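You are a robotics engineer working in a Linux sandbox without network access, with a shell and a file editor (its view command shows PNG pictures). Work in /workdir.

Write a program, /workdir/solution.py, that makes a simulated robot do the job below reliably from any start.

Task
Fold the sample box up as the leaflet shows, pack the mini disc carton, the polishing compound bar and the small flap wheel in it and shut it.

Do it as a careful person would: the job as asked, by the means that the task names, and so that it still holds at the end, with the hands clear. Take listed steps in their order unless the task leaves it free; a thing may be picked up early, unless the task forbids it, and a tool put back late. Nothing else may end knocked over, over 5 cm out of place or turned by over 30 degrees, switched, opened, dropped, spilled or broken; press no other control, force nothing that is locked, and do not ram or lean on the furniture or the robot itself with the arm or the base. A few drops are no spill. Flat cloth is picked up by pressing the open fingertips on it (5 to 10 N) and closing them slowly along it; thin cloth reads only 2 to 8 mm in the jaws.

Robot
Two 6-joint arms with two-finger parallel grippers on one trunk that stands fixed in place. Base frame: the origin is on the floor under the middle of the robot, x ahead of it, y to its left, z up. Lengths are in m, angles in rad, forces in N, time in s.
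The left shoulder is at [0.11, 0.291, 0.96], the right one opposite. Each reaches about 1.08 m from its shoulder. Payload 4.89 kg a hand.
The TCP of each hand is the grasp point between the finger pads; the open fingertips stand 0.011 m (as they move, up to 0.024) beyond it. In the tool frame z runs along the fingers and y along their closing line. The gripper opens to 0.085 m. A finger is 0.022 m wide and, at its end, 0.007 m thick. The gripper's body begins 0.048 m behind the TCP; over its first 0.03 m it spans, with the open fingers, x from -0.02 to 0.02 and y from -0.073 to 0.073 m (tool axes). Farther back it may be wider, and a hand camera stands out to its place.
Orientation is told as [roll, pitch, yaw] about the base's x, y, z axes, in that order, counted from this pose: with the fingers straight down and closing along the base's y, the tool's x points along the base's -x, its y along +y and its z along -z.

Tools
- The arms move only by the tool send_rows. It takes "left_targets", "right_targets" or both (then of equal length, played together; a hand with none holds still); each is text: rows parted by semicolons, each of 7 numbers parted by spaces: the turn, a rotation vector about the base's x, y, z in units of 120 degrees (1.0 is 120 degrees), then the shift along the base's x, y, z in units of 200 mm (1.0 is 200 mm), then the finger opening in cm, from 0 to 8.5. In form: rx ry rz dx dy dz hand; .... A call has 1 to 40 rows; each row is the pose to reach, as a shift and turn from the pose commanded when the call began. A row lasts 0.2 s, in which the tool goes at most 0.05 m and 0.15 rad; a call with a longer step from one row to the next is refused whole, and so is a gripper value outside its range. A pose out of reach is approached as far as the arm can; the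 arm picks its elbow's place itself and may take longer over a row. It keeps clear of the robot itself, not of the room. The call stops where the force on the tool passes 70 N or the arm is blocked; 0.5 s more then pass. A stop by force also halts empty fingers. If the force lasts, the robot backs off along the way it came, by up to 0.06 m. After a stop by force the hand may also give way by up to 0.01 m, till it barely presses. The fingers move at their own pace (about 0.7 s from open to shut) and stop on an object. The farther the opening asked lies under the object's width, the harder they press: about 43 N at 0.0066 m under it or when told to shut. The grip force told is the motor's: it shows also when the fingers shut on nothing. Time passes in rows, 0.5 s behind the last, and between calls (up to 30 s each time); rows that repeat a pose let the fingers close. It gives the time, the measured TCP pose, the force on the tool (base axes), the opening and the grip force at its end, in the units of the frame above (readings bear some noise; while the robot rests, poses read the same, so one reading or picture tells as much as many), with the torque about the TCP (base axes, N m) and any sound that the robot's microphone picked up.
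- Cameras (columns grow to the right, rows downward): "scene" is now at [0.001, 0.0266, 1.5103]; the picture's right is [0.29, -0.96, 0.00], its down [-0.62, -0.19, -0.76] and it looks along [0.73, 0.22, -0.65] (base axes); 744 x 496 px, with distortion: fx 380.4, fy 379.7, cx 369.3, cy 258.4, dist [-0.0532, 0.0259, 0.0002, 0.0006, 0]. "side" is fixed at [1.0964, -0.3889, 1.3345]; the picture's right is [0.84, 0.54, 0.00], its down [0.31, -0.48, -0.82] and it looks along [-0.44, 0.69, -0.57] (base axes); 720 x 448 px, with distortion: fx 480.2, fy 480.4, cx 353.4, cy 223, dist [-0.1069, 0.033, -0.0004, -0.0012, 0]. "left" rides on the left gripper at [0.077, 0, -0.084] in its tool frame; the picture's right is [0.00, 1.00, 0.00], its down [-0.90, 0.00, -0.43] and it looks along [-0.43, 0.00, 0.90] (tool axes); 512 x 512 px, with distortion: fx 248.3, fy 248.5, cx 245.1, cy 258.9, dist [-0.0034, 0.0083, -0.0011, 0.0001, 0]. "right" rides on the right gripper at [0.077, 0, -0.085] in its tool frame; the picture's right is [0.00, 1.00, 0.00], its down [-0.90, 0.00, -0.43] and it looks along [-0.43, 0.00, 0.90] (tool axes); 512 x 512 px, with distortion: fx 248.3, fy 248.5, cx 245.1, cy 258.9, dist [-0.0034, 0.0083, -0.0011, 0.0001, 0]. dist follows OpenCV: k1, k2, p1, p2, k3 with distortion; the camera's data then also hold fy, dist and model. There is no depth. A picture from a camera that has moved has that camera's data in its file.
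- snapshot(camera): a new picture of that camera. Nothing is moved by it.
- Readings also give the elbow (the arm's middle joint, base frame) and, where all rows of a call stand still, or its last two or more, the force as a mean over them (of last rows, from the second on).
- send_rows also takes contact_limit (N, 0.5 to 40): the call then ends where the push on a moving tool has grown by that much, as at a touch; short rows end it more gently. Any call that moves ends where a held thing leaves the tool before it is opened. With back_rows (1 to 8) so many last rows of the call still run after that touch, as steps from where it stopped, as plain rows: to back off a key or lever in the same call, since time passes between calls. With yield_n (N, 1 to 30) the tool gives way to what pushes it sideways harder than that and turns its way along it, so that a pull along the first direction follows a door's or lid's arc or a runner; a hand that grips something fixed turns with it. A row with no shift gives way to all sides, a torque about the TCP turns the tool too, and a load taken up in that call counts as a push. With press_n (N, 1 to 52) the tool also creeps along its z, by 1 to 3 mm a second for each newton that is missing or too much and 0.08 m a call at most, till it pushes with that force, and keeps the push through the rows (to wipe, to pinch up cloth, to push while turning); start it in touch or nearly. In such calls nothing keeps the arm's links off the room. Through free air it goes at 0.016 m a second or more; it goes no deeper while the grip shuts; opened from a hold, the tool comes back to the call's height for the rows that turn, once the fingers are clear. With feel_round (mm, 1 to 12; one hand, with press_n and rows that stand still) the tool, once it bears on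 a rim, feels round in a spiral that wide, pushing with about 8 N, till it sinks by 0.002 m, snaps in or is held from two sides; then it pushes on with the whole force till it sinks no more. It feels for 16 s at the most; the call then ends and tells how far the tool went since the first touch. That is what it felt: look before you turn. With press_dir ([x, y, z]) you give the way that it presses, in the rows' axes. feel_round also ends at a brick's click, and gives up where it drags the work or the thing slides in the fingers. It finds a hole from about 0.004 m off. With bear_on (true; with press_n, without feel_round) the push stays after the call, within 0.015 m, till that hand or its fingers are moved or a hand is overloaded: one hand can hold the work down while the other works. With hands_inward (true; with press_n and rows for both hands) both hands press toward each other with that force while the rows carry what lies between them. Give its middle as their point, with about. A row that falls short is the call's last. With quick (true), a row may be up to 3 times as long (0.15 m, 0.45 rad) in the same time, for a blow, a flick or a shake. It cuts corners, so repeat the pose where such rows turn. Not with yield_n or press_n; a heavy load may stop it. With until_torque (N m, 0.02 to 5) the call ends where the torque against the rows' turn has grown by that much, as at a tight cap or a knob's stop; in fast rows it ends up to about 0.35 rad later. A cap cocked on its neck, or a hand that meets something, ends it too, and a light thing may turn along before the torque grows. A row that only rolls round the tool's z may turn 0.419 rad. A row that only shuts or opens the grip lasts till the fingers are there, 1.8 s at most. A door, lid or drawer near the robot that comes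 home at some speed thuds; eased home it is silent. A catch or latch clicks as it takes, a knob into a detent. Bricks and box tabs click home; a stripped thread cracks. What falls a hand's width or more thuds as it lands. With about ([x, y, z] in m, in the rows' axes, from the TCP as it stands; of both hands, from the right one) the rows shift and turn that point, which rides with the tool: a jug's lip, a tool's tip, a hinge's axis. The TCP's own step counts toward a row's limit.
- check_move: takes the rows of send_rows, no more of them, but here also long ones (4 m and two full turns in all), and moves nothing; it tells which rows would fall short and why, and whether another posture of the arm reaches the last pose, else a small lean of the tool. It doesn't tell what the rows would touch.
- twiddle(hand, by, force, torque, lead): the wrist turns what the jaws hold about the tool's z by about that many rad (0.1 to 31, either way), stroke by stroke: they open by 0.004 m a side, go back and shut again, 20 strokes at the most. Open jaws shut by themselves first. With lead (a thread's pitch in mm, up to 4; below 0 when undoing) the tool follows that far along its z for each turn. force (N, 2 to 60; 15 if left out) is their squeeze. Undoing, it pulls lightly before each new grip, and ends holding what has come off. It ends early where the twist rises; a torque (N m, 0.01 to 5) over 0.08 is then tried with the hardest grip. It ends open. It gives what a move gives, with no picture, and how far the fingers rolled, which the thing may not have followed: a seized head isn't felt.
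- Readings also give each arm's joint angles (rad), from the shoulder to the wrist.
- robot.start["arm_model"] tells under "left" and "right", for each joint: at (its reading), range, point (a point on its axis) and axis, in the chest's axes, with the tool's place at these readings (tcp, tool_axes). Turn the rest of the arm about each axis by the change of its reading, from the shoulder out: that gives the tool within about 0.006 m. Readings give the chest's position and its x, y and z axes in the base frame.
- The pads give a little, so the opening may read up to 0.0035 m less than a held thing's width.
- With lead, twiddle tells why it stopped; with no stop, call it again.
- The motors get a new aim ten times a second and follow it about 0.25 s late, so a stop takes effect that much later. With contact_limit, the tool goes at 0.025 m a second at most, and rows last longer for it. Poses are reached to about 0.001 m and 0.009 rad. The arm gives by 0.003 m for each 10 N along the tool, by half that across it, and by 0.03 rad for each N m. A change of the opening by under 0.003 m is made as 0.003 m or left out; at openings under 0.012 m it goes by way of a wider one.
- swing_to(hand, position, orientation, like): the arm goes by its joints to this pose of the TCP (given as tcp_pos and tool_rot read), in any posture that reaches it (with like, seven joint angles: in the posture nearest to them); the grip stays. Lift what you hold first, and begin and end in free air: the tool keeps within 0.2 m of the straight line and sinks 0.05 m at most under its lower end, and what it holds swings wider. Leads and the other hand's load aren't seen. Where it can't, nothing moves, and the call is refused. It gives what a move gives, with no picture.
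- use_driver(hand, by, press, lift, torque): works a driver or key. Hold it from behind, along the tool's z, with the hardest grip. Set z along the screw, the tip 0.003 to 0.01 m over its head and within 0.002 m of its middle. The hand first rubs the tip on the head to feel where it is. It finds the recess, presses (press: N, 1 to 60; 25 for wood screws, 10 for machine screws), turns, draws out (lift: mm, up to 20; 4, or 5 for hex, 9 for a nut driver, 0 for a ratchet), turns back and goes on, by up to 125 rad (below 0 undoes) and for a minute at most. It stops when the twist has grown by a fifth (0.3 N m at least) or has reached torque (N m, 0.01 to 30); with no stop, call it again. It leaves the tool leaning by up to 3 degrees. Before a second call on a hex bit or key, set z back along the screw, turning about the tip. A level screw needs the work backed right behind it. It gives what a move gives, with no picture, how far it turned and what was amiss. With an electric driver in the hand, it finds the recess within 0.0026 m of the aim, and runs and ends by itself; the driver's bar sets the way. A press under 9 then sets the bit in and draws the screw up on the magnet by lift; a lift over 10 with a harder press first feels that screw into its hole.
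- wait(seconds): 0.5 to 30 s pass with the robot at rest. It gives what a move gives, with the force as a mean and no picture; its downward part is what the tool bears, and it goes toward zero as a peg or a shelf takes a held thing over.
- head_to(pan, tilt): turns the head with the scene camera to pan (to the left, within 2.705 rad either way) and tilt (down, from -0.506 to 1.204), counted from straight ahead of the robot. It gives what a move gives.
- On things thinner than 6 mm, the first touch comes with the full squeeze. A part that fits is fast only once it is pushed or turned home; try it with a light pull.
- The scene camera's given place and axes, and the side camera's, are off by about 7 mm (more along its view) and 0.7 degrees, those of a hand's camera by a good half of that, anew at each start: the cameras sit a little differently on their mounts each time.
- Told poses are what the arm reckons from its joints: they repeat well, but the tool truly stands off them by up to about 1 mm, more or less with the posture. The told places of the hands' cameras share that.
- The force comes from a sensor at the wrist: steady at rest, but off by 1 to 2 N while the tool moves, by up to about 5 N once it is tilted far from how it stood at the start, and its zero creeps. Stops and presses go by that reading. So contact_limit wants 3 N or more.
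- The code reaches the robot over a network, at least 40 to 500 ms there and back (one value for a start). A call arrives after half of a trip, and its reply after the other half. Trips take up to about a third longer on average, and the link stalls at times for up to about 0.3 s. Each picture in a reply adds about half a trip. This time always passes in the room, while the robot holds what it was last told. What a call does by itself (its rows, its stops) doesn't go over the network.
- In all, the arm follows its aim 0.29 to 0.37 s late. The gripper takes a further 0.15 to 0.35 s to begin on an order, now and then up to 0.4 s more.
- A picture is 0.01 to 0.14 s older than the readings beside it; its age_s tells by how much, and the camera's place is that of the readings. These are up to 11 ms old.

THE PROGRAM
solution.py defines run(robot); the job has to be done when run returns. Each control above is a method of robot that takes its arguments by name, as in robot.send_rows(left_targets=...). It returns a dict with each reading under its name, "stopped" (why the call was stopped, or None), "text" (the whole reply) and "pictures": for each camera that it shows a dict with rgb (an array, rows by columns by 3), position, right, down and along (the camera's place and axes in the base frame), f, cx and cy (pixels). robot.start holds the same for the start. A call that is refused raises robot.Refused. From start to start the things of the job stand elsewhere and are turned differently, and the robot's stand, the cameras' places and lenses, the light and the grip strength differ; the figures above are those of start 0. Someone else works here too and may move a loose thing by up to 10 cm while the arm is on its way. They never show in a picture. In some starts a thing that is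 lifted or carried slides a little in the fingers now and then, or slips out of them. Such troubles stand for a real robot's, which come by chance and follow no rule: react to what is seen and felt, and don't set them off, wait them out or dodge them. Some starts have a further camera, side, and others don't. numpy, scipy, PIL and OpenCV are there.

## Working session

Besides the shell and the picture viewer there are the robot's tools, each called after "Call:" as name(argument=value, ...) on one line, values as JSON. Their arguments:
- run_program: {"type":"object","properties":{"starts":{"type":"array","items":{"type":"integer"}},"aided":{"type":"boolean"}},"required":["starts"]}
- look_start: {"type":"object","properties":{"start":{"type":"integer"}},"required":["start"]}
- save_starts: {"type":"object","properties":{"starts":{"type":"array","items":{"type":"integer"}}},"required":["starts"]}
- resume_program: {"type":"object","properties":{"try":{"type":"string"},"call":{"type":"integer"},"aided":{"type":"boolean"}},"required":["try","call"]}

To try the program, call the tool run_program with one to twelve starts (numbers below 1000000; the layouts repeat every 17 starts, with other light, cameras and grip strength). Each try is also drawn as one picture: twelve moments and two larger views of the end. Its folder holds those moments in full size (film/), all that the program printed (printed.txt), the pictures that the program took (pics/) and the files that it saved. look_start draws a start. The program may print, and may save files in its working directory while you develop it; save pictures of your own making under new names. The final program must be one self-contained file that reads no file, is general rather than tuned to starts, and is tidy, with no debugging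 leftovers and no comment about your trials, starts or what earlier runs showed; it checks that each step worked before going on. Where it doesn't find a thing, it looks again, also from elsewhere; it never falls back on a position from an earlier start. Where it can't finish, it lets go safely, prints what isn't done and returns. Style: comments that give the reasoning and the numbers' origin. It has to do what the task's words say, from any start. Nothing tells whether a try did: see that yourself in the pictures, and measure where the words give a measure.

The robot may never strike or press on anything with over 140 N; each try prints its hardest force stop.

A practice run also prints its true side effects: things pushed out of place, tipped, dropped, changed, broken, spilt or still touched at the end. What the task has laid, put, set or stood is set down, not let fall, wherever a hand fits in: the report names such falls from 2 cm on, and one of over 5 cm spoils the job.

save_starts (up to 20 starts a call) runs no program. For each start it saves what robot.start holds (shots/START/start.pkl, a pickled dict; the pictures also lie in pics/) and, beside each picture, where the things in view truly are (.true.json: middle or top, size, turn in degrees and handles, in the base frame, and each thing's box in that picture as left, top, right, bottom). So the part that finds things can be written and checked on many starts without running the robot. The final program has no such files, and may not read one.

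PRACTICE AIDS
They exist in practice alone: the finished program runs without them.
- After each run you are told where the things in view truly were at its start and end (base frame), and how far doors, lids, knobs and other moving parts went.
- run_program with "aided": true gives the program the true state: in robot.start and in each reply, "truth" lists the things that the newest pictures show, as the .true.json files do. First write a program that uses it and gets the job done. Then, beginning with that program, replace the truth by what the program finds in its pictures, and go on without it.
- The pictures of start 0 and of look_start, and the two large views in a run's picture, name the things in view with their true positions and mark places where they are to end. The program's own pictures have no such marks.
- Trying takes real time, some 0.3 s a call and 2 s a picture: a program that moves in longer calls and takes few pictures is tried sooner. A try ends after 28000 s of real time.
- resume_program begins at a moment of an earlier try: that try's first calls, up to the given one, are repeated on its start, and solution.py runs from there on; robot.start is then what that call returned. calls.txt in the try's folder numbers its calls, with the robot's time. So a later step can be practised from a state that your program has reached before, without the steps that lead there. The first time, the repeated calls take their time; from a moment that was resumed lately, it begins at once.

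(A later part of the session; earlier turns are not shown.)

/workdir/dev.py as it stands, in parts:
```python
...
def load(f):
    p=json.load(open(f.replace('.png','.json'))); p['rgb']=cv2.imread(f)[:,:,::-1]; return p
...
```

```bash
cd /workdir; cat fold.py; cat stages.py
```

```text
import numpy as np
from lib import *
import kin
L,Rr='left','right'
def orient(cam,lx=0,ly=0):
    up=np.array([np.tan(D(lx)),np.tan(D(ly)),1.]); up/=np.linalg.norm(up)
    ax=np.cross([0,0,1.],up); s=np.linalg.norm(ax)
    T=Rot.from_rotvec(ax/s*np.arcsin(s)).as_matrix() if s>1e-9 else np.eye(3)
    return T@rz(D(cam-180))@R0
def V(*a): return np.array(a,float)
class Job(Bot):
    def __init__(s,robot):
        super().__init__(robot); s.verbose=True
    def frame(s,c,yaw): s.c=np.array(c,float); s.yaw=yaw; s.B=rz(yaw)
    def locate(s):
        T=truth(s.last); A=[];Bp=[]
        for n,v in PIV.items():
            if n in T and (n in('back wall','left side','right side','front wall') or 'lid' in n and all(abs(T[k]['now'])<2 for k in('back wall','lid') if k in T)): A.append(v);Bp.append(T[n]['pivot'][:2])
        A.append((0,0));Bp.append(T['sample box']['centre'][:2])
        A=np.array(A)/1000;Bp=np.array(Bp);a=A-A.mean(0);bb=Bp-Bp.mean(0)
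        y=np.arctan2((a[:,0]*bb[:,1]-a[:,1]*bb[:,0]).sum(),(a*bb).sum())
        s.frame(np.r_[Bp.mean(0)-rz(y)[:2,:2]@A.mean(0),0.74],y)
    def look(s,cam='side'):
        s.snap(cam); s.last={**s.last,'truth':s.lastsnap['truth']}; s.locate()
    def W(s,v): return s.c+s.B@np.asarray(v,float)/1000
    def tip(s,v,O,g=0.0,side=0,back=0):
        R=s.B@O
        return (s.W(v)-R@np.array([0,side*g/2,reach(g)-back/1000]),R,g)
    def corner(s,v,O,side):
        C=np.array([O@V(a,b,0) for a in(-11,11) for b in(-6.5,6.5)])
        return s.tip(V(*v)-V(0,side*(side*C[:,1]).max(),C[:,2].min()),O)
    def ball(s,v,O): return s.tip(v,O,back=12.5)
    def where(s,h):
        return s.B.T@(s.p[h]+s.R[h][:,2]*reach(s.g[h])-s.c)*1000
    def rep(s,h,tag):
        print('#%d'%getattr(s,'calls',0),tag,'e',np.round(s.B.T@(np.array(s.last[h+'_tcp_pos'])-s.p[h])*1000,1),'F',np.round(s.B.T@s.last[h+'_contact_force'],1),short(s.last).replace(' yaw',' ').replace(', 0.741]',']').replace(' tilt 0',''),[l for l in s.last['text'].split('\n') if 'sound' in l or 'heard' in l or 'click' in l] or '')
    def up(s,h,z=150):
        s.go(h,(s.p[h]+V(0,0,max(0.02,z/1000-s.where(h)[2]/1000)),)); s.sync(h)
    def park(s,h):
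        s.up(h)
        y=0.33 if h==L else -0.33
        s.go(h,((0.5,y+(s.c[1] if h==L else 0)*0.7,1.0),R0))
    def standby(s,*hands):
        for h in hands:
            if s.where(h)[2]<140: s.up(h)
        s.play({h:s.path(h,[s.tip((-20,270,200),orient(135,0,10)) if h==L else s.tip((-110,-250,200),orient(210,-15,-10))]) for h in hands})
    def touch(s,h,x,y,O):
        s.go(h,s.tip((x,y,150),O),s.tip((x,y,18),O))
        s.go(h,s.tip((x,y,-5),O),contact_limit=5,step=0.002)
    def drag(s,c,yaw,G=None):
        G=G or {L:(0,250,orient(150,0,10)),Rr:(-30,-115,orient(210,-15,-10))}
        for h in G: s.touch(h,*G[h])
        s.last=s.r.send_rows(**{h+'_targets':';'.join(['0 0 0 0 0 0 0']*5) for h in G},press_n=15,press_dir=[0,0,-1])
        for h in G: s.sync(h); s.rep(h,'press')
        a={h:s.where(h) for h in G}; c0,y0=s.c.copy(),s.yaw; P={h:[] for h in G}
        n=int(max(np.linalg.norm(c-c0)/0.012,abs(yaw-y0)/0.03))+1
        for k in range(1,n+1):
            s.frame(c0+(c-c0)*k/n,y0+(yaw-y0)*k/n)
            for h in G: P[h].append(s.tip(a[h],G[h][2]))
        s.play(P,press_n=15,press_dir=[0,0,-1])
        for h in G: s.sync(h); s.rep(h,'drag')
        s.play({h:s.path(h,[(s.p[h]+V(0,0,0.1),)]) for h in G})
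    def hold(s,h,x,y,O,n=30):
        s.go(h,s.tip((x,y,150),O),s.tip((x,y,18),O))
        s.go(h,s.tip((x,y,-5),O),contact_limit=5,step=0.002)
        s.last=s.r.send_rows(**{h+'_targets':';'.join(['0 0 0 0 0 0 0']*10)},press_n=n,bear_on=True,press_dir=[0,0,-1]); s.sync(h)
    def press(s,h,n,d,rows=6,**kw):
        s.last=s.r.send_rows(**{h+'_targets':';'.join(['0 0 0 0 0 0 %.2f'%(s.g[h]*100)]*rows)},press_n=n,press_dir=[float(x) for x in d],**kw); s.sync(h)
    def lift(s,h,H,u,w,O,push=16,to=50,free=False,shrink=2,n=5,half=6.5):
        H=V(*H,0);u=V(*u,0); Z=V(0,0,1)
        P=lambda r,z: s.tip(H+u*(r+half)+Z*z,O)
        s.go(h,P(w+6,120),P(w+6,12))
        if free: s.go(h,P(w+6,-5 if free is True else free),step=0.005)
        else: s.go(h,P(w+6,-5),contact_limit=4,step=0.001)
        z0=s.where(h)[2]
        s.press(h,push,-s.B@u,10); F=s.B.T@s.last[h+'_contact_force']
        r=(s.where(h)-H)@u-half
        s.go(h,*[P(r-w+(w-shrink*a/to)*np.cos(D(a)),z0+(w-3-shrink*a/to)*np.sin(D(a))) for a in np.linspace(0,to,n+1)[1:]],step=0.045); s.rep(h,'lift r=%.1f z0=%.1f F0=%s'%(r,z0,F.round(1)))
        s.go(h,P(w*np.cos(D(to))+14,w*np.sin(D(to))+2),P(w+12,w*np.sin(D(to))+2),step=0.025); s.sync(h)
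    def arc(s,H,u,r,a,O):
        H=V(*H,1.4);u=V(*u,0); Z=V(0,0,1); a=D(a)
        v=H+(u*np.cos(a)+Z*np.sin(a))*r+(u*np.sin(a)-Z*np.cos(a))*14.4
        v[2]=max(v[2],12.5+2+11*abs(O[2,0]))
        return s.ball(v,O)
    def over(s,h,H,u,w,O,a0,a1,dwell=8,O2=None,H2=None):
        r=w-9; O2=O if O2 is None else O2; H2=H if H2 is None else H2
        p0=s.arc(H2,u,w+8,a0,O2)
        s.go(h,(p0[0]+s.B@V(*u,0)*0.005,p0[1]))
        s.go(h,*[s.arc(H2,u,r,a,O2) for a in list(np.arange(a0+15,a1,8))+[a1]],step=0.012)
        s.last=s.r.wait(seconds=dwell); s.rep(h,'over')
        s.go(h,*[s.arc(H2,u,r,a,O2) for a in np.arange(a1,80,-10)],step=0.015)
        s.up(h,110); s.rep(h,'rest')
    def ear(s,h,sx,sy,O,to=150,dwell=8):
        d=V(0,sy,0); n=V(-sx,0,0); H=V(sx*91.5,sy*83,0)
        def P(a,r=42,off=14.4,up=0):
            a=D(a); return s.ball(H+(d*np.cos(a)+n*np.sin(a))*r+(d*np.sin(a)-n*np.cos(a))*off+V(0,0,36+up),O)
        s.go(h,P(-35,off=22,up=80),P(-35,off=22))
        s.go(h,*[P(a) for a in range(-30,to+1,10)],step=0.012)
        s.last=s.r.wait(seconds=dwell)
        s.go(h,*[P(a) for a in range(to,69,-10)],step=0.015)
        s.go(h,P(70,up=80)); s.rep(h,'rest')
class Count:
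    def __init__(s,r): s.r=r; s.start=r.start; s.Refused=r.Refused; s.job=None
    def __getattr__(s,n):
        f=getattr(s.r,n)
        def g(**k):
            s.job.calls=getattr(s.job,'calls',0)+1
            return f(**k)
        return g
def make(robot):
    c=Count(robot); j=Job(c); c.job=j; return j
from fold import *
def place(j,edge):
    for k in range(3):
        c=V(edge+0.103,0.12,0.74)
        if np.linalg.norm(c-j.c)<0.012 and abs(j.yaw)<D(3): break
        j.drag(c+(c-j.c)*0.1,-j.yaw*0.1); j.locate()
    j.standby(L,Rr); j.look()
def sides(j,held=False):
    if not held: j.hold(L,52,0,orient(70,20,22),35)
    j.locate()
    j.lift(Rr,(-91.5,10),(-1,0),51.5,orient(270,-15,0),free=True,push=12)
    j.over(Rr,(-91.5,10),(-1,0),51.5,orient(270,-15,0),15,168)
    j.standby(Rr); j.standby(L); j.look()
    j.hold(Rr,-26,-5,orient(183,-24,-12),35); j.locate()
    j.lift(L,(91.5,5),(1,0),51.5,orient(90))
    j.over(L,(91.5,5),(1,0),51.5,orient(90),15,162,O2=orient(90,5,12),H2=(91.5,25))
    j.standby(L); j.up(Rr); j.look()
def ears(j):
    j.hold(Rr,-24,-5,orient(180,-30,-3),25); j.locate()
    j.ear(L,1,1,orient(150,0,10)); j.up(L); j.locate()
    j.ear(L,1,-1,orient(75,2,3)); j.standby(L); j.up(Rr); j.look()
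    j.hold(Rr,-10,-55,orient(165,-18,-25),25); j.locate()
    j.ear(L,-1,1,orient(180,0,10))
    j.standby(L); j.standby(Rr); j.look()
    j.hold(L,0,32,orient(180,0,26),35); j.locate()
    j.ear(Rr,-1,-1,orient(185,-12,-12)); j.up(Rr)
def front(j,lean=-18):
    j.locate(); O=orient(180,lean,0); h=Rr; dz=11*abs(np.sin(D(lean)))
    j.lift(h,(0,-141),(0,-1),53,O,push=14,to=50,n=5); j.rep(h,'rest')
    B=lambda y,z: j.tip((0,y,z+dz),O)
    j.go(h,B(-215,40),B(-215,1.5),B(-199,1.5),step=0.015)
    j.go(h,*[B(-86.5-100*np.cos(D(e))-12.5,100*np.sin(D(e))-16) for e in(12,20,28,36,44)],B(-130,58),step=0.015); j.rep(h,'-130')
    for w in((-100,59),(-85,59),(-72,58),(-62,54),(-58,46),(-56,36)):
        j.go(h,B(*w),step=0.005); j.rep(h,str(w))
    j.last=j.r.wait(seconds=6); j.rep(h,'dwell'); j.snap('side')
    j.go(h,B(-56,56),B(-60,75),B(-90,100),B(-130,115),B(-160,130),step=0.015); j.rep(h,'rest')
def tuck(j,lean=-18):
    h=Rr; O0=orient(180,lean,0)
    def A(y,z,t,g):     # inner edge of the outer finger's tip
        return j.tip((0,y+g/2*np.cos(D(t)),z+g/2*np.sin(D(t))),rx(D(t))@O0,g/1000)
    j.go(h,A(-190,90,50,85),A(-165,55,50,85)); j.go(h,A(-120,28,50,85),step=0.01); j.rep(h,'in'); j.snap('side')
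    for k,w in enumerate([(-100,30,50,70),(-88,32,48,60),(-88,35,30,50),(-88,35,15,42),(-88,28,0,33),(-88,18,0,20),(-88,10,0,13)]):
        j.go(h,A(*w),step=0.006,astep=0.06); j.rep(h,'%s w%.0f'%(w,j.last['right_grip_width']*1000))
        if k in(1,3,4): j.snap('side')
    j.go(h,*[A(-83.2,8,0,0)]*4); j.rep(h,'shut'); print(j.last['right_grip_width'])
    j.go(h,*[A(-98.2,10,0,30)]*4); j.up(h); j.rep(h,'up'); j.snap('side')
def front(j,lean=-18):
    j.locate(); O=orient(180,lean,0); h=Rr; dz=11*abs(np.sin(D(lean)))
    j.lift(h,(0,-86.5),(0,-1),107.5,O,push=16,to=55,n=8,shrink=2); j.rep(h,'rest')
    B=lambda y,z: j.tip((0,y-6.5,z+dz),O)      # leading, lowest corner of the tip
    j.go(h,B(-200,60),B(-200,25),step=0.015)
    j.go(h,*[B(-86.5-106*np.cos(D(e)),106*np.sin(D(e))-16) for e in(24,32,40,48,56,64,72,80)],step=0.015); j.rep(h,'80')
    for w in((-92,84),(-88,64),(-82,64),(-76,63),(-72,59),(-70,54),(-70,48),(-71,43)):
        j.go(h,B(*w),step=0.004); j.rep(h,str(w))
    j.last=j.r.wait(seconds=6); j.rep(h,'dwell'); j.snap('side')
def front(j,lean=-18):
    j.locate(); O=orient(180,lean,0); h=Rr; dz=11*abs(np.sin(D(lean)))
    j.lift(h,(0,-141),(0,-1),53,O,push=14,to=50,n=5); j.rep(h,'rest')
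    B=lambda y,z: j.tip((0,y-6.5,z+dz),O)      # leading, lowest corner of the tip
    j.go(h,B(-208,40),B(-208,1.5),B(-192,1.5),step=0.015)
    j.go(h,*[B(-86.5-103*np.cos(D(e)),103*np.sin(D(e))-11) for e in(8,14,20,26,32,40,48,56,64,72,80)],step=0.015); j.rep(h,'80')
    for w in((-88,88),(-78,79),(-72,73),(-67,68),(-64,62),(-62,56),(-61,50),(-60,44),(-58,38)):
        j.go(h,B(*w),step=0.004); j.rep(h,str(w))
    j.last=j.r.wait(seconds=6); j.rep(h,'dwell'); j.snap('side')
def front(j,lean=-15):
    j.locate(); O=orient(270,lean,0); O2=orient(270,lean,8); h=Rr
    j.lift(h,(0,-141),(0,-1),53,O,push=14,to=50,n=5,half=11); j.rep(h,'rest')
    B=lambda y,z: j.corner((0,y,z),O,1)      # leading, lowest corner of the tip
    T=lambda y,z: j.corner((0,y,z),O2,-1)
    j.go(h,B(-208,40),B(-208,1.5),B(-192,1.5),step=0.015)
    j.go(h,*[B(-86.5-103*np.cos(D(e)),103*np.sin(D(e))-11) for e in(8,14,20,26,32,40,48,56,64,72,80)],step=0.015); j.rep(h,'80')
    for w in((-88,88),(-78,79),(-72,73),(-67,68),(-63,62),(-58,56),(-54,50),(-50,44)):
        j.go(h,B(*w),step=0.004); j.rep(h,str(w))
    for w in((-62,37),(-54,27),(-54,17),(-58,9),(-63,6),(-68,7),(-73,8),(-78,9),(-83,10)):
        j.go(h,T(*w),step=0.004); j.rep(h,str(w))
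    j.snap('side')
    j.go(h,T(-60,20),T(-50,80),step=0.01); j.rep(h,'off'); j.snap('side')
def wings(j,flap=166):
    j.hold(Rr,-12,205,orient(180,-33,-18),30); j.locate()
    j.lift(L,(87,235),(1,0),42,orient(90))
    j.over(L,(87,235),(1,0),42,orient(90),15,168,O2=orient(90,5,12))
    j.standby(L); j.up(Rr); j.look()
    j.hold(Rr,-10,178,orient(176,-33,-15),30); j.locate()
    j.lift(L,(-87,255),(-1,0),42,orient(90,-16,24),free=-3,push=12)
    j.over(L,(-87,255),(-1,0),42,orient(90,-16,24),15,168)
    j.up(L); j.locate()
    j.lift(L,(0,300.5),(0,1),42.5,orient(180,0,0))
    j.over(L,(0,300.5),(0,1),42.5,orient(180,0,0),15,flap,O2=orient(180,0,10))
    j.standby(L); j.standby(Rr); j.look(); j.snap('scene')
def nwing(j):
    j.hold(Rr,-10,178,orient(176,-33,-15),30); j.locate()
    j.lift(L,(-87,262),(-1,0),42,orient(90,-10,0),free=-2,push=14)
    j.over(L,(-87,262),(-1,0),42,orient(90,-10,0),15,168,O2=orient(90,-16,24),H2=(-87,252))
    j.standby(L); j.standby(Rr); j.look(); j.snap('scene')
def holdfront(j,n=20):
    O=orient(270,-15,-15); h=Rr
    j.go(h,j.corner((0,-83,130),O,1),j.corner((0,-83,62),O,1)); j.go(h,j.corner((0,-83,40),O,1),contact_limit=5,step=0.002)
    j.press(h,n,V(0,0,-1),10,bear_on=True); j.rep(h,'holdfront %s'%j.where(h).round(1))
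def lidpt(j,b,a,r=140):
    g=D(b+a); v=V(0,86.5+51.2*np.cos(D(b))+r*np.cos(g)+14.4*np.sin(g),1.35+51.2*np.sin(D(b))+r*np.sin(g)-14.4*np.cos(g))
    return j.ball(v,orient(180,0,np.interp(b+a,[60,120],[35,10])))
def shut(j):
    holdfront(j); j.locate(); h=L
    j.lift(h,(0,86.5),(0,1),215.5,orient(90),push=12,to=45,n=12,shrink=5,half=11); j.rep(h,'rest')
    j.go(h,j.ball((0,335,100),orient(180,0,35)),j.ball((0,330,25),orient(180,0,35)),lidpt(j,8,6),step=0.02)
    j.go(h,*[lidpt(j,b,14) for b in range(10,91,10)],step=0.02); j.rep(h,'up')
    for a in(30,45,55,62,68,72,76,80,84,88,92):
        j.go(h,lidpt(j,90,a),step=0.01); j.rep(h,str(a))
        if a in(55,76): j.snap('side')
    j.last=j.r.wait(seconds=8); j.rep(h,'dwell')
    j.go(h,lidpt(j,90,80),step=0.005); j.rep(h,'80')
    j.up(h,200); j.rep(h,'off'); j.snap('side')
def flappose(j,b,a,f,g):
    H=V(0,86.5+51.2*np.cos(D(b))+162.8*np.cos(D(b+a)),1.35+51.2*np.sin(D(b))+162.8*np.sin(D(b+a)))
    t=b+a+f; up=V(0,np.cos(D(t)),np.sin(D(t)))
    return (j.W(H+up*38),j.B@rx(D(t-90))@orient(180),g)
def shut(j):
    holdfront(j); j.locate(); h=L
    p=flappose(j,0,0,96,0.03)
    j.go(h,(p[0]+V(0,0,0.08),p[1],0.03),p,step=0.03); j.go(h,flappose(j,0,0,96,0)); j.rep(h,'pinch %s'%j.last['left_grip_width'])
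    j.go(h,*[flappose(j,b,min(b*2,10),96-b*0.35,0) for b in range(5,51,5)],step=0.03); j.rep(h,'raised')
    p=flappose(j,50,10,96-17.5,0.03); j.go(h,p); j.go(h,(p[0]-p[1][:,2]*0.04,)); j.rep(h,'rest')
    j.go(h,j.ball((0,335,200),orient(180,0,10)),j.ball((0,335,100),orient(180,0,35)),j.ball((0,320,35),orient(180,0,35)),lidpt(j,12,6),step=0.03)
    j.go(h,*[lidpt(j,b,14) for b in range(20,91,10)],step=0.02); j.rep(h,'up')
    for a in(30,45,55,62,68,72,76,80,84,88,92):
        j.go(h,lidpt(j,90,a),step=0.01); j.rep(h,str(a))
        if a in(55,76): j.snap('side')
    j.last=j.r.wait(seconds=8); j.rep(h,'dwell')
    j.go(h,lidpt(j,90,80),step=0.005); j.rep(h,'80')
    j.up(h,200); j.rep(h,'off'); j.snap('side')
def lidface(j,b,a,r,O):
    "leading corner of the tip on the lid's outer face"
    g=D(b+a); n=V(0,-np.sin(g),np.cos(g))
    v=V(0,86.5+51.2*np.cos(D(b))+r*np.cos(g),1.35+51.2*np.sin(D(b))+r*np.sin(g))-n*1.35
    C=np.array([O@V(x,y,0) for x in(-11,11) for y in(-6.5,6.5)])
    return j.tip(v-n*(C@n).max(),O)
def shut(j):
    holdfront(j); j.locate(); h=L
    p=flappose(j,0,0,96,0.03)
    j.go(h,(p[0]+V(0,0,0.08),p[1],0.03),p,step=0.03); j.go(h,flappose(j,0,0,96,0)); j.rep(h,'pinch %s'%j.last['left_grip_width'])
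    j.go(h,*[flappose(j,b,min(b*2,8),96-b*0.38,0) for b in range(5,61,5)],step=0.03); j.last=j.r.wait(seconds=3); j.rep(h,'raised')
    j.go(h,*[flappose(j,b,min(b*2,8)*(b-20)/40,96-(b-20)*0.57,0) for b in range(55,19,-5)],step=0.03); j.rep(h,'lowered')
    p=flappose(j,20,0,96,0.03); j.go(h,p); j.go(h,(p[0]-p[1][:,2]*0.06,)); j.rep(h,'rest'); j.snap('side')
    O=orient(90,0,35)
    j.go(h,j.tip((0,345,150),O),j.tip((0,345,12),O),j.tip((0,285,9),O),step=0.03); j.rep(h,'under')
    j.go(h,*[lidface(j,b,min(b/3,16),145,O) for b in range(10,91,10)],step=0.02); j.rep(h,'up'); j.snap('side')
    for a in(30,45,55,62,68,72,76,80,84,88,92):
        j.go(h,lidface(j,90,a,145,O),step=0.01); j.rep(h,str(a))
        if a in(55,76): j.snap('side')
    j.last=j.r.wait(seconds=8); j.rep(h,'dwell')
    j.go(h,lidface(j,90,80,145,O),step=0.005); j.rep(h,'80')
    j.up(h,200); j.rep(h,'off'); j.snap('side')
def nwing(j,flap=124):
    j.hold(Rr,-10,178,orient(176,-33,-15),35); j.locate()
    j.lift(L,(-87,258),(-1,0),42,orient(90,-10,0),free=-2,push=12)
    j.over(L,(-87,258),(-1,0),42,orient(90,-10,0),15,166,O2=orient(90,-16,24),H2=(-87,252))
    j.up(L); j.locate()
    j.lift(L,(0,300.5),(0,1),42.5,orient(180,0,0))
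    j.over(L,(0,300.5),(0,1),42.5,orient(180,0,0),15,flap,O2=orient(180,0,10))
    j.standby(L); j.standby(Rr); j.look()
def holdfront(j,n=25):
    O=orient(270,-15,-32); h=Rr
    j.go(h,j.corner((0,-81,130),O,1),j.corner((0,-81,62),O,1)); j.go(h,j.corner((0,-81,40),O,1),contact_limit=5,step=0.002)
    j.press(h,n,V(0,0,-1),10,bear_on=True); j.rep(h,'holdfront %s'%j.where(h).round(1))
def flapface(j,b,a,f,l,O):
    g=D(b+a); t=D(b+a+f); n=V(0,np.sin(t),-np.cos(t))
    v=V(0,86.5+51.2*np.cos(D(b))+162.8*np.cos(g)+l*np.cos(t),1.35+51.2*np.sin(D(b))+162.8*np.sin(g)+l*np.sin(t))+n*1.35
    C=np.array([O@V(x,y,0) for x in(-11,11) for y in(-6.5,6.5)])
    return j.tip(v-C[np.argsort(C@n)[:2]].mean(0),O)
def raise_lid(j,f=73):
    holdfront(j); j.locate(); h=L
    p=flappose(j,0,0,f,0.04)
    j.go(h,(p[0]+V(0,0,0.1),p[1],0.04),(p[0]-p[1][:,2]*0.04,),p,step=0.03); j.go(h,flappose(j,0,0,f,0)); j.rep(h,'pinch %s'%j.last['left_grip_width'])
    j.go(h,*[flappose(j,b,min(b*2,8),f,0) for b in range(5,61,5)],step=0.03); j.last=j.r.wait(seconds=3); j.rep(h,'raised')
    j.go(h,*[flappose(j,b,8*(b-20)/40,f,0) for b in range(55,19,-5)],step=0.03)
    p=flappose(j,20,0,f,0.03); j.go(h,p); j.go(h,(p[0]-p[1][:,2]*0.06,)); j.rep(h,'rest')
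    O=orient(90,0,35)
    j.go(h,j.tip((0,360,150),O),j.tip((0,350,12),O),j.tip((0,285,9),O),step=0.03)
    j.go(h,*[lidface(j,b,min(b/3,16),145,O) for b in range(10,91,10)],*[lidface(j,90,a,145-(a-16)*0.7,O) for a in(30,45,55,60)],step=0.02); j.rep(h,'up'); j.snap('side')
def tuck(j,f=73):
    O=orient(270,-15,-20); h=Rr
    j.go(h,(j.p[h]+j.B@V(0,-0.02,0.012),),flapface(j,90,60,f-14,24,O),step=0.02)
    j.go(h,flapface(j,90,60,f,24,O),flapface(j,90,65,f+8,24,O),step=0.004); j.rep(h,'take')
    OL=orient(90,0,10)
    j.go(L,j.tip((0,30,150),orient(90,0,35)),j.tip((0,115,90),OL),j.corner((0,100,38),OL,-1),step=0.03); j.go(L,j.corner((0,89.5,38),OL,-1),step=0.003); j.rep(L,'back'); j.snap('side')
    for a,f in((67,88),(69,96),(72,102),(76,103),(79,101),(81,98)):
        j.go(h,flapface(j,88,a+2,f,24,O),step=0.003); j.rep(h,str((a,f)))
    j.snap('side')
    j.go(h,(j.p[h]+j.B@V(0,-0.012,0.004),),step=0.004); j.go(h,j.tip((0,-100,110),O),j.tip((0,-62,100),O)); j.rep(h,'off'); j.snap('side')
    j.go(h,lidface(j,90,91,148,O),step=0.004,contact_limit=15); j.rep(h,'shut'); j.last=j.r.wait(seconds=8); j.rep(h,'dwell')
    j.go(L,j.tip((0,130,60),OL)); j.standby(L,Rr); j.look(); j.rep(h,'end'); j.last=j.r.wait(seconds=20); j.look(); j.rep(h,'end')
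def tuck(j,f=70):
    O=orient(270,-15,-20); h=Rr
    j.go(h,(j.p[h]+j.B@V(0,-0.003,0.016),),(j.p[h]+j.B@V(0,-0.025,0.02),),step=0.01); j.sync(h)
    j.go(h,j.corner((0,-108,135),O,1),flapface(j,90,58,f-14,22,O),step=0.02)
    j.go(h,flapface(j,90,59,f,22,O),flapface(j,90,60,f+8,22,O),flapface(j,90,65,f+10,22,O),step=0.004); j.rep(h,'take')
    if angles(j.last).get('lid',64)<62: j.snap('side'); return
    OL=orient(90,0,10)
    j.go(L,j.tip((0,10,150),orient(90,0,35)),j.tip((0,115,130),OL),j.corner((0,105,38),OL,-1),step=0.03); j.go(L,j.corner((0,89.5,38),OL,-1),step=0.003); j.rep(L,'back'); j.snap('side')
    for a,f in((67,88),(69,96),(72,102),(76,103),(79,101),(81,98)):
        j.go(h,flapface(j,88,a+2,f,22,O),step=0.003); j.rep(h,str((a,f)))
    j.snap('side')
    j.go(h,(j.p[h]+j.B@V(0,-0.012,0.004),),step=0.004); j.go(h,j.tip((0,-100,110),O),j.tip((0,-62,100),O)); j.rep(h,'off'); j.snap('side')
    j.go(h,lidface(j,90,91,148,O),step=0.004,contact_limit=15); j.rep(h,'shut'); j.last=j.r.wait(seconds=8); j.rep(h,'dwell')
    j.go(L,j.tip((0,130,60),OL)); j.standby(L,Rr); j.look(); j.rep(h,'end'); j.last=j.r.wait(seconds=20); j.look(); j.rep(h,'end')
def tuck(j,f=70):
    O=orient(270,-15,-20); h=Rr; OL=orient(90,0,35)
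    j.go(L,lidface(j,90,59,80,OL),lidface(j,90,60,50,OL),step=0.01); j.rep(L,'L')
    j.go(h,(j.p[h]+j.B@V(0,-0.003,0.016),),(j.p[h]+j.B@V(0,-0.025,0.02),),step=0.01); j.sync(h)
    j.go(h,j.corner((0,-115,110),O,1),step=0.02)
    j.go(L,lidface(j,90,71,50,OL),step=0.003); j.rep(L,'L')
    j.go(h,flapface(j,90,68,f-14,22,O),step=0.02)
    for a,f in((68,85),(69,95),(70,102),(76,103),(80,101)):
        j.play({h:j.path(h,[flapface(j,90,a-1,f,24-(a-68)*0.6,O)],0.003),L:j.path(L,[lidface(j,90,a+3,50,OL)],0.0015)}); j.rep(h,str((a,f)))
    j.go(h,(j.p[h]+j.B@V(0,-0.012,0.004),),step=0.004); j.go(h,j.tip((0,-100,110),O),j.tip((0,-62,100),O)); j.rep(L,'off')
    j.go(L,lidface(j,90,93,50,OL),step=0.002); j.rep(L,'shut')
    j.go(h,lidface(j,90,91.5,148,O),step=0.004,contact_limit=15); j.rep(h,'shut')
    j.go(L,j.tip((0,130,100),OL)); j.last=j.r.wait(seconds=15); j.rep(h,'dwell')
    for a in(90,89,87,84,80):
        j.go(h,lidface(j,90,a,148,O),step=0.002); j.rep(h,str(a))
    j.standby(L,Rr); j.look(); j.rep(h,'end'); j.last=j.r.wait(seconds=20); j.look(); j.rep(h,'end')
```

```bash
cd /workdir; cat kin.py; cat tv.py; cat dev.py; cat crop.py; cat montage.py; ls runs | tail -5; ls runs/048*; ls shots/0 shots/0/pics
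```

```text
import numpy as np
from lib import *
BASE={'left':np.array([0.06,0.42,0.96]),'right':np.array([0.06,-0.42,0.96])}
A2,A3,D4,D5,D6=0.425,0.3922,0.1333,0.0997,0.142
def ik(h,p,R):
    """returns dict: stretch (m left), points, q6"""
    s=1 if h=='left' else -1
    z=R[:,2]; w=p-D6*z-0.1*z*0; w=p-(D6+0.0996)*z if False else p-0.242*z
    v=w-BASE[h]; r=np.hypot(v[0],v[1]); a=np.arctan2(v[1],v[0])+s*np.arcsin(min(1,D4/r))
    e=np.array([np.cos(a),np.sin(a),0]); n=np.array([-np.sin(a),np.cos(a),0])
    k=np.cross(z,n); k/=np.linalg.norm(k)   # wrist1 -> wrist2
    w1=w-D5*k
    d=w1-BASE[h]; u,zz=d@e,d[2]; L=np.hypot(u,zz)
    Lc=min(L,A2+A3-1e-6)
    b=np.arctan2(zz,u)+np.arccos((A2**2+Lc**2-A3**2)/(2*A2*Lc))
    el=BASE[h]+A2*(np.cos(b)*e+np.array([0,0,np.sin(b)]))
    q6=np.arctan2(-R[:,0]@np.cross(z,k),-R[:,0]@k)
    return dict(slack=A2+A3-L,w2=w,w1=w1,f=w1+s*D4*n,el=el,n=s*n,k=k,q6=q6,sh=BASE[h])
def capsules(h,p,R,g=0):
    j=ik(h,p,R); z=R[:,2]; x=R[:,0]; y=R[:,1]; n=j['n']
    wy=0.055+0.15*g
    C=[(p+z*0.012,p-z*0.02,0.014+g/2),(p-z*0.065+y*wy,p-z*0.065-y*wy,0.016),(p-z*0.03,p-z*0.07,0.025+g/2),
       (p-z*0.09,j['w2']-z*0.02,0.042),(p-z*0.095+x*0.078,p-z*0.095-x*0.045,0.026),
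       (j['w2'],j['w1'],0.045),(j['w1']-n*0.02,j['f']+n*0.02,0.046),(j['f'],j['el'],0.045),
       (j['el']+n*0.02,j['el']-n*0.16,0.062),(j['el']-n*0.137,j['sh']-n*0.137,0.056)]
    return C,j
NAMES='tip knuckle link body cam w2 w1 fore elbow upper'.split()
def segd(a,b,c,d):
    t=np.linspace(0,1,12)[:,None]; P=a+(b-a)*t; v=d-c
    s=np.clip((P-c)@v/(v@v),0,1)[:,None]
    return np.linalg.norm(P-c-s*v,axis=1).min()
def clearance(l,r):
    CL,_=capsules('left',*l); CR,_=capsules('right',*r)
    return min((segd(a,b,c,d)-r1-r2,NAMES[i],NAMES[j]) for i,(a,b,r1) in enumerate(CL) for j,(c,d,r2) in enumerate(CR))
if __name__=='__main__':
    for h,p,r,q,el in [('left',[0.5376,0.4616,1.0468],[-0.002,0,0.004],-0.368,[0.044,0.4059,1.3851]),('right',[0.5558,-0.0731,1.0278],[0.002,0,0],0.386,[0.1601,-0.3721,1.37]),('left',[0.8779,-0.1586,0.9991],[-0.003,-0.613,-0.002],0.468,[0.4059,0.197,1.067]),('left',[0.8793,-0.07,1.0003],[0,-0.607,-0.002],0.387,[0.3741,0.256,1.1951])]:
        j=ik(h,np.array(p),rpy2R(r)); print(j['slack'],j['q6'],q,j['el'],el,j['w2'],j['w1'])
    import pickle
    m=pickle.load(open('shots/0/start.pkl','rb'))['arm_model']
    for h in m:
        P=np.array(m[h]['point']);A=np.array(m[h]['axis'])
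        def dist(i,j):
            c=np.cross(A[i],A[j]); d=P[j]-P[i]
            return abs(d@c)/np.linalg.norm(c) if np.linalg.norm(c)>0.1 else np.linalg.norm(np.cross(d,A[i]))
        print(dist(1,3),dist(3,4),dist(4,6),(P[6]-P[0])@A[1],m[h]['tcp'][2]-P[5][2])
import pickle,glob,json,time
exec(open('src/a_base.py').read()+open('src/b_view.py').read())
from lib import flatpose
for i in range(17):
    st=pickle.load(open(f'shots/{i}/start.pkl','rb')); T={}
    for f in glob.glob(f'shots/{i}/pics/*.true.json'):
        d=json.load(open(f))
        for t in (d if isinstance(d,list) else d['things']): T[t['name']]=t
    c,y=flatpose({'truth':list(T.values())}); y=np.degrees(y)
    t0=time.time()
    v=View('scene',st['pictures']['scene']); tb=find_table(v,0.74)
    b,sc=search_box(v,Box(turn(UP,tb.yaw)@vec(tb.edge+0.25,0,0.74),0),0.6,np.arange(0,360,6))
    b,q=fit_box([v],b); s='%2d tab %.1f %.3f %.2f  sc %.2f q %.2f d %s %.1f'%(i,*tb,sc,q,((b.centre-c)[:2]*1000).round(1),wrap(b.yaw-y))
    for h in('left','right'):
        w=View(h,st['pictures'][h]); b2,sc=search_box(w,b,0.1,b.yaw+np.arange(-6,7,3)); b2,q=fit_box([w],b2); s+=' | %.2f q %.2f d %s %.1f'%(sc,q,((b2.centre-c)[:2]*1000).round(1),wrap(b2.yaw-y))
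    print(s,'%.1fs'%(time.time()-t0))
import json,cv2,numpy as np,glob
from cam import *
def load(f):
    p=json.load(open(f.replace('.png','.json'))); p['rgb']=cv2.imread(f)[:,:,::-1]; return p
def rectify(p,c,yaw,z,x0,x1,y0,y1,res):
    X,Y=np.meshgrid(np.arange(x0,x1,res),np.arange(y0,y1,res),indexing='ij')
    cs,sn=np.cos(yaw),np.sin(yaw)
    P=np.stack([c[0]+cs*X-sn*Y,c[1]+sn*X+cs*Y,np.full_like(X,z)],-1)
    uv=project(p,P).reshape(*X.shape,2).astype(np.float32)
    return cv2.remap(np.ascontiguousarray(p['rgb'][:,:,::-1]),uv[...,0],uv[...,1],cv2.INTER_CUBIC)
import sys,glob
from dev import *
def crop(f,c,r=0.13,size=400):
    p=load(f); u=project(p,[c])[0]; d=np.linalg.norm(np.array(c)-p['position']); k=p['f']*r/d
    M=np.array([[size/2/k,0,size/2-u[0]*size/2/k],[0,size/2/k,size/2-u[1]*size/2/k]])
    return cv2.warpAffine(np.ascontiguousarray(p['rgb'][:,:,::-1]),M,(size,size),flags=cv2.INTER_CUBIC)
if __name__=='__main__':
    c=[float(x) for x in sys.argv[1].split(',')]
    ims=[crop(f,c[:3],c[3] if len(c)>3 else 0.13) for f in sys.argv[2:]]
    while len(ims)%3 and len(ims)>4: ims.append(ims[0]*0)
    n=3 if len(ims)>4 else len(ims)
    cv2.imwrite('v/a.png',np.vstack([np.hstack(ims[i:i+n]) for i in range(0,len(ims),n)]))
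import sys, cv2, numpy as np
def montage(files, out, cols, scale=1.0, labels=None):
    ims=[]
    for i,f in enumerate(files):
        im=cv2.imread(f) if isinstance(f,str) else f
        if im is None: continue
        im=cv2.resize(im,None,fx=scale,fy=scale,interpolation=cv2.INTER_AREA if scale<1 else cv2.INTER_CUBIC)
        cv2.putText(im,str(labels[i] if labels else (f[-28:] if isinstance(f,str) else i)),(4,16),cv2.FONT_HERSHEY_SIMPLEX,0.5,(0,255,255),1)
        ims.append(im)
    h=max(i.shape[0] for i in ims); w=max(i.shape[1] for i in ims)
    rows=(len(ims)+cols-1)//cols
    M=np.zeros((rows*h,cols*w,3),np.uint8)
    for k,im in enumerate(ims):
        r,c=divmod(k,cols); M[r*h:r*h+im.shape[0],c*w:c*w+im.shape[1]]=im
    cv2.imwrite(out,M)
if __name__=='__main__':
    montage(sys.argv[4:],sys.argv[1],int(sys.argv[2]),float(sys.argv[3]))
044_start13
045_start13
046_start13
047_start13
048_start13
calls.txt
film
film.png
pics
printed.txt
solution.py
shots/0:
pics
start.pkl

shots/0/pics:
000_left.json
000_left.png
000_left.true.json
000_right.json
000_right.png
000_right.true.json
000_scene.json
000_scene.png
000_scene.true.json
000_side.json
000_side.png
000_side.true.json
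```

View /workdir/start0/pics/000_scene.png

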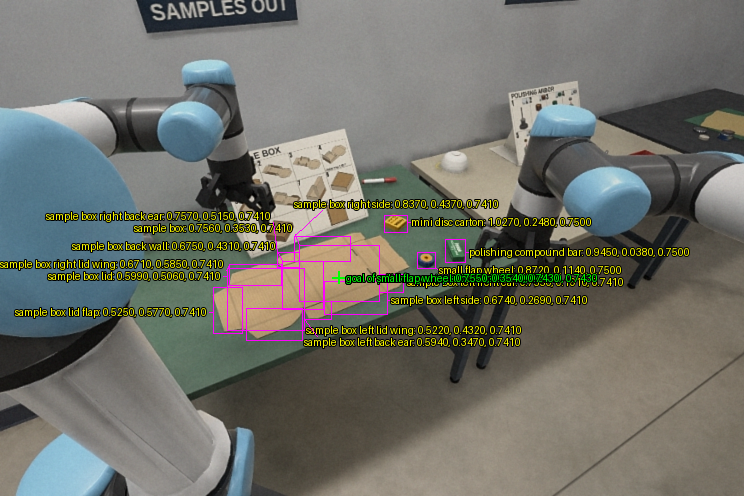

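View /workdir/runs/048_start13/film.png

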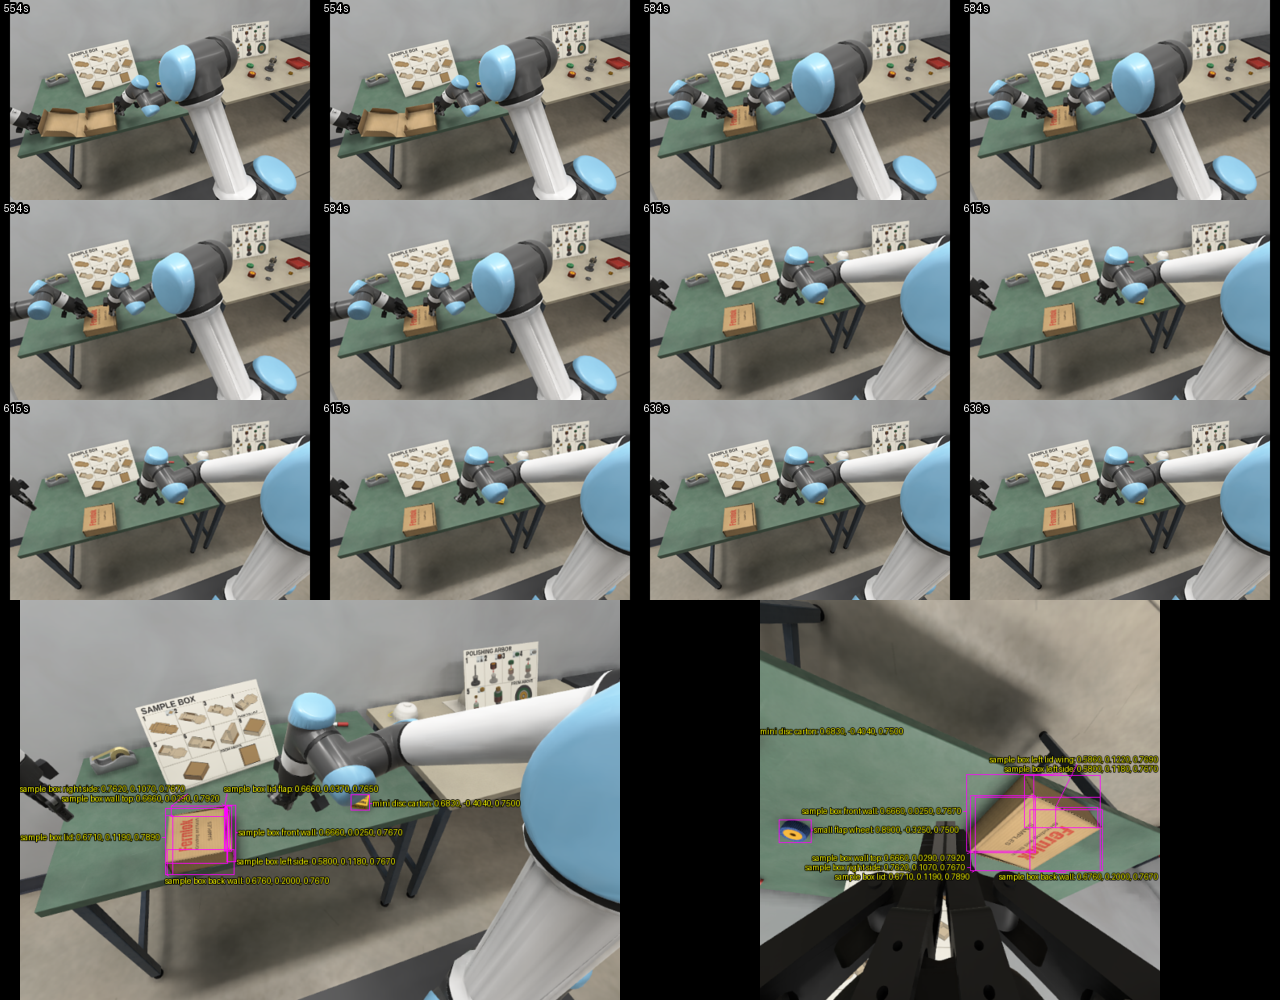

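```bash
cd /workdir; python3 - <<'E'
import pickle,json,glob,numpy as np
st=pickle.load(open('shots/0/start.pkl','rb'))
print([k for k in st]); print(st.get('head pan, tilt'))
d=json.load(open('shots/13/pics/000_scene.true.json'))
for t in (d if isinstance(d,list) else d['things']):
    if 'sample box ' not in t['name'] or 'left side' in t['name']: print(t)
E
cat t2.py; cat geo.py | head -60
```

```text
['stopped', 'text', 't', 'left_tcp_pos', 'left_tool_rot', 'left_contact_force', 'left_torque', 'left_grip_width', 'left_gripper_force', 'left_joint angles', 'left_elbow', 'right_tcp_pos', 'right_tool_rot', 'right_contact_force', 'right_torque', 'right_grip_width', 'right_gripper_force', 'right_joint angles', 'right_elbow', 'chest position', 'chest axes', 'head pan, tilt', 'pictures', 'arm_model']
[0.297, 0.707]
{'name': 'sample box', 'centre': [0.73, -0.069, 0.741], 'size': [0.183, 0.173, 0.003], 'yaw': -3.0, 'tilt': 0, 'foot_top_z': [0.74, 0.743], 'box': [260, 239, 336, 301]}
{'name': 'mini disc carton', 'centre': [0.683, -0.404, 0.75], 'size': [0.055, 0.055, 0.02], 'yaw': 58.0, 'tilt': 0, 'foot_top_z': [0.74, 0.76], 'box': [410, 239, 433, 260]}
{'name': 'polishing compound bar', 'centre': [0.845, -0.463, 0.75], 'size': [0.085, 0.036, 0.02], 'yaw': -105.0, 'tilt': 0, 'foot_top_z': [0.74, 0.76], 'box': [404, 203, 434, 216]}
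{'name': 'small flap wheel', 'centre': [0.89, -0.325, 0.75], 'size': [0.05, 0.05, 0.02], 'yaw': -159.0, 'tilt': 0, 'foot_top_z': [0.74, 0.76], 'box': [362, 202, 378, 217]}
{'name': 'sample box left side', 'centre': [0.613, -0.063, 0.741], 'moves': 'turns', 'axis': [0.05, 1.0, 0.0], 'pivot': [0.639, -0.065, 0.741], 'now': 0.0, 'shut_open': [90.0, 0.0], 'box': [267, 287, 339, 318]}
import pickle,glob,json,time
exec(open('src/a_base.py').read()+open('src/b_view.py').read()+open('src/c_items.py').read())
for i in range(17):
    st=pickle.load(open(f'shots/{i}/start.pkl','rb')); T={}
    for f in glob.glob(f'shots/{i}/pics/*.true.json'):
        d=json.load(open(f))
        for t in (d if isinstance(d,list) else d['things']): T[t['name']]=t
    s='%2d'%i; t0=time.time()
    for cam in('right','scene'):
      v=View(cam,st['pictures'][cam]); bc=vec(*T['sample box']['centre']); mid=bc+turn(UP,45 if i in(0,7,10) else 0)@vec(0.05,-0.3,0); mid[2]=0.74
      for S in SAMPLES:
        f=find_sample(v,S,mid,0.4); t=T[S.name]; e=(f.centre-t['centre'])[:2]*1000
        s+=' | %.2f %4.0f %4.0f %3.0f'%(f.score,*e,0 if S is WHEEL else wrap(f.yaw-t['yaw'],90 if S is CARTON else 180))
      s+=' |'
    print(s,'%.1f'%(time.time()-t0))
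import numpy as np
from lib import *
import kin
from fold import orient,V
# name: parent, hinge point, outward direction, outline
def rect(x0,x1,y0,y1): return [(x0,y0),(x1,y0),(x1,y1),(x0,y1)]
P={'base':(None,None,None,rect(-91.5,91.5,-86.5,86.5)),
 'front':('base',(0,-86.5),(0,-1),rect(-92.5,92.5,-137.7,-86.5)),
 'top':('front',(0,-137.7),(0,-1),rect(-91,91,-144.3,-137.7)),
 'inner':('top',(0,-144.3),(0,-1),rect(-88,88,-195,-144.3)),
 'back':('base',(0,86.5),(0,1),rect(-91,91,86.5,137.7)),
 'lid':('back',(0,137.7),(0,1),rect(-87,87,137.7,300.5)),
 'flap':('lid',(0,300.5),(0,1),[(-82,300.5),(82,300.5),(70,343),(-70,343)])}
for s,n in((-1,'n'),(1,'f')):
    P[n+'side']=('base',(s*91.5,0),(s,0),rect(s*91.5,s*143,-83,83))
    P[n+'fe']=(n+'side',(0,-83),(0,-1),rect(s*94.5,s*141,-143,-83))
    P[n+'be']=(n+'side',(0,83),(0,1),rect(s*94.5,s*141,83,141))
    P[n+'wing']=('lid',(s*87,0),(s,0),[(s*87,143),(s*115,160),(s*129,190),(s*129,277),(s*87,293)])
def pose(n,A):
    par,h,u,_=P[n]
    if par is None: return np.eye(3),np.zeros(3)
    R,t=pose(par,A); k=np.cross([*u,0],[0,0,1.]); Q=Rot.from_rotvec(k*D(A.get(n,0))).as_matrix(); h=V(*h,1.4)
    return R@Q,R@(h-Q@h)+t
def outline(n,step=6):
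    o=np.array(P[n][3],float); pts=[]
    for a,b in zip(o,np.roll(o,-1,0)):
        k=int(np.ceil(np.linalg.norm(b-a)/step)); pts+=[a+(b-a)*i/k for i in range(k)]
    pts=np.array(pts); c=pts.mean(0)
    pts=np.vstack([pts,c+(pts[::2]-c)*0.66,c+(pts[::4]-c)*0.33])
    return np.c_[pts,np.full(len(pts),1.4)]
OUT={n:outline(n) for n in P}
def cloud(A,skip=()):
    out=[];names=[]
    for n in P:
        if n in skip: continue
        R,t=pose(n,A); out.append(OUT[n]@R.T+t); names+=[n]*len(OUT[n])
    return np.vstack(out),names
def boxes(g):
    # tool frame mm, lo/hi corners; g mm
    e=reach(g/1000)*1000; B=[]
    for s in(-1,1):
        y=sorted([s*g/2,s*(g/2+12.5)]); B.append((-11,y[0],e-42,11,y[1],e-5))
        y=sorted([s*g/2,s*(g/2+25-g*0.02)]); B.append((-14,y[0],e-55,14,y[1],e-42))
    B.append((-19,-(42+g*.39),-48,19,42+g*.39,e-55 if g<30 else -44))
    B.append((-19,-(63+g*.14),-90,19,63+g*.14,-48))
    B.append((-38,-38,-200,38,38,-80))
    B.append((38,-25,-120,97,25,-76))
    B.append((-57,-25,-126,-35,25,-76))
    return np.array(B,float)
BN='f1 k1 f2 k2 link knuck body cam sbox'.split()
def dist(pts,p,R,g):
    """pts, p in mm same frame"""
    q=(pts-p)@R; B=boxes(g)
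    d=np.maximum(B[None,:,:3]-q[:,None],q[:,None]-B[None,:,3:])
    return np.linalg.norm(np.maximum(d,0),axis=2)+np.minimum(d.max(2),0)
def skin(p,R,g):
    B=boxes(g); t=np.array([(a,b,c) for a in(0,.5,1) for b in(0,.25,.5,.75,1) for c in(0,.33,.66,1)])
    return (B[:,None,:3]+t[None]*(B[:,3:]-B[:,:3])[:,None]).reshape(-1,3)@R.T+p
class Lay:
    def __init__(s,c,yaw): s.c=V(*c,0.74); s.B=rz(D(yaw))
```

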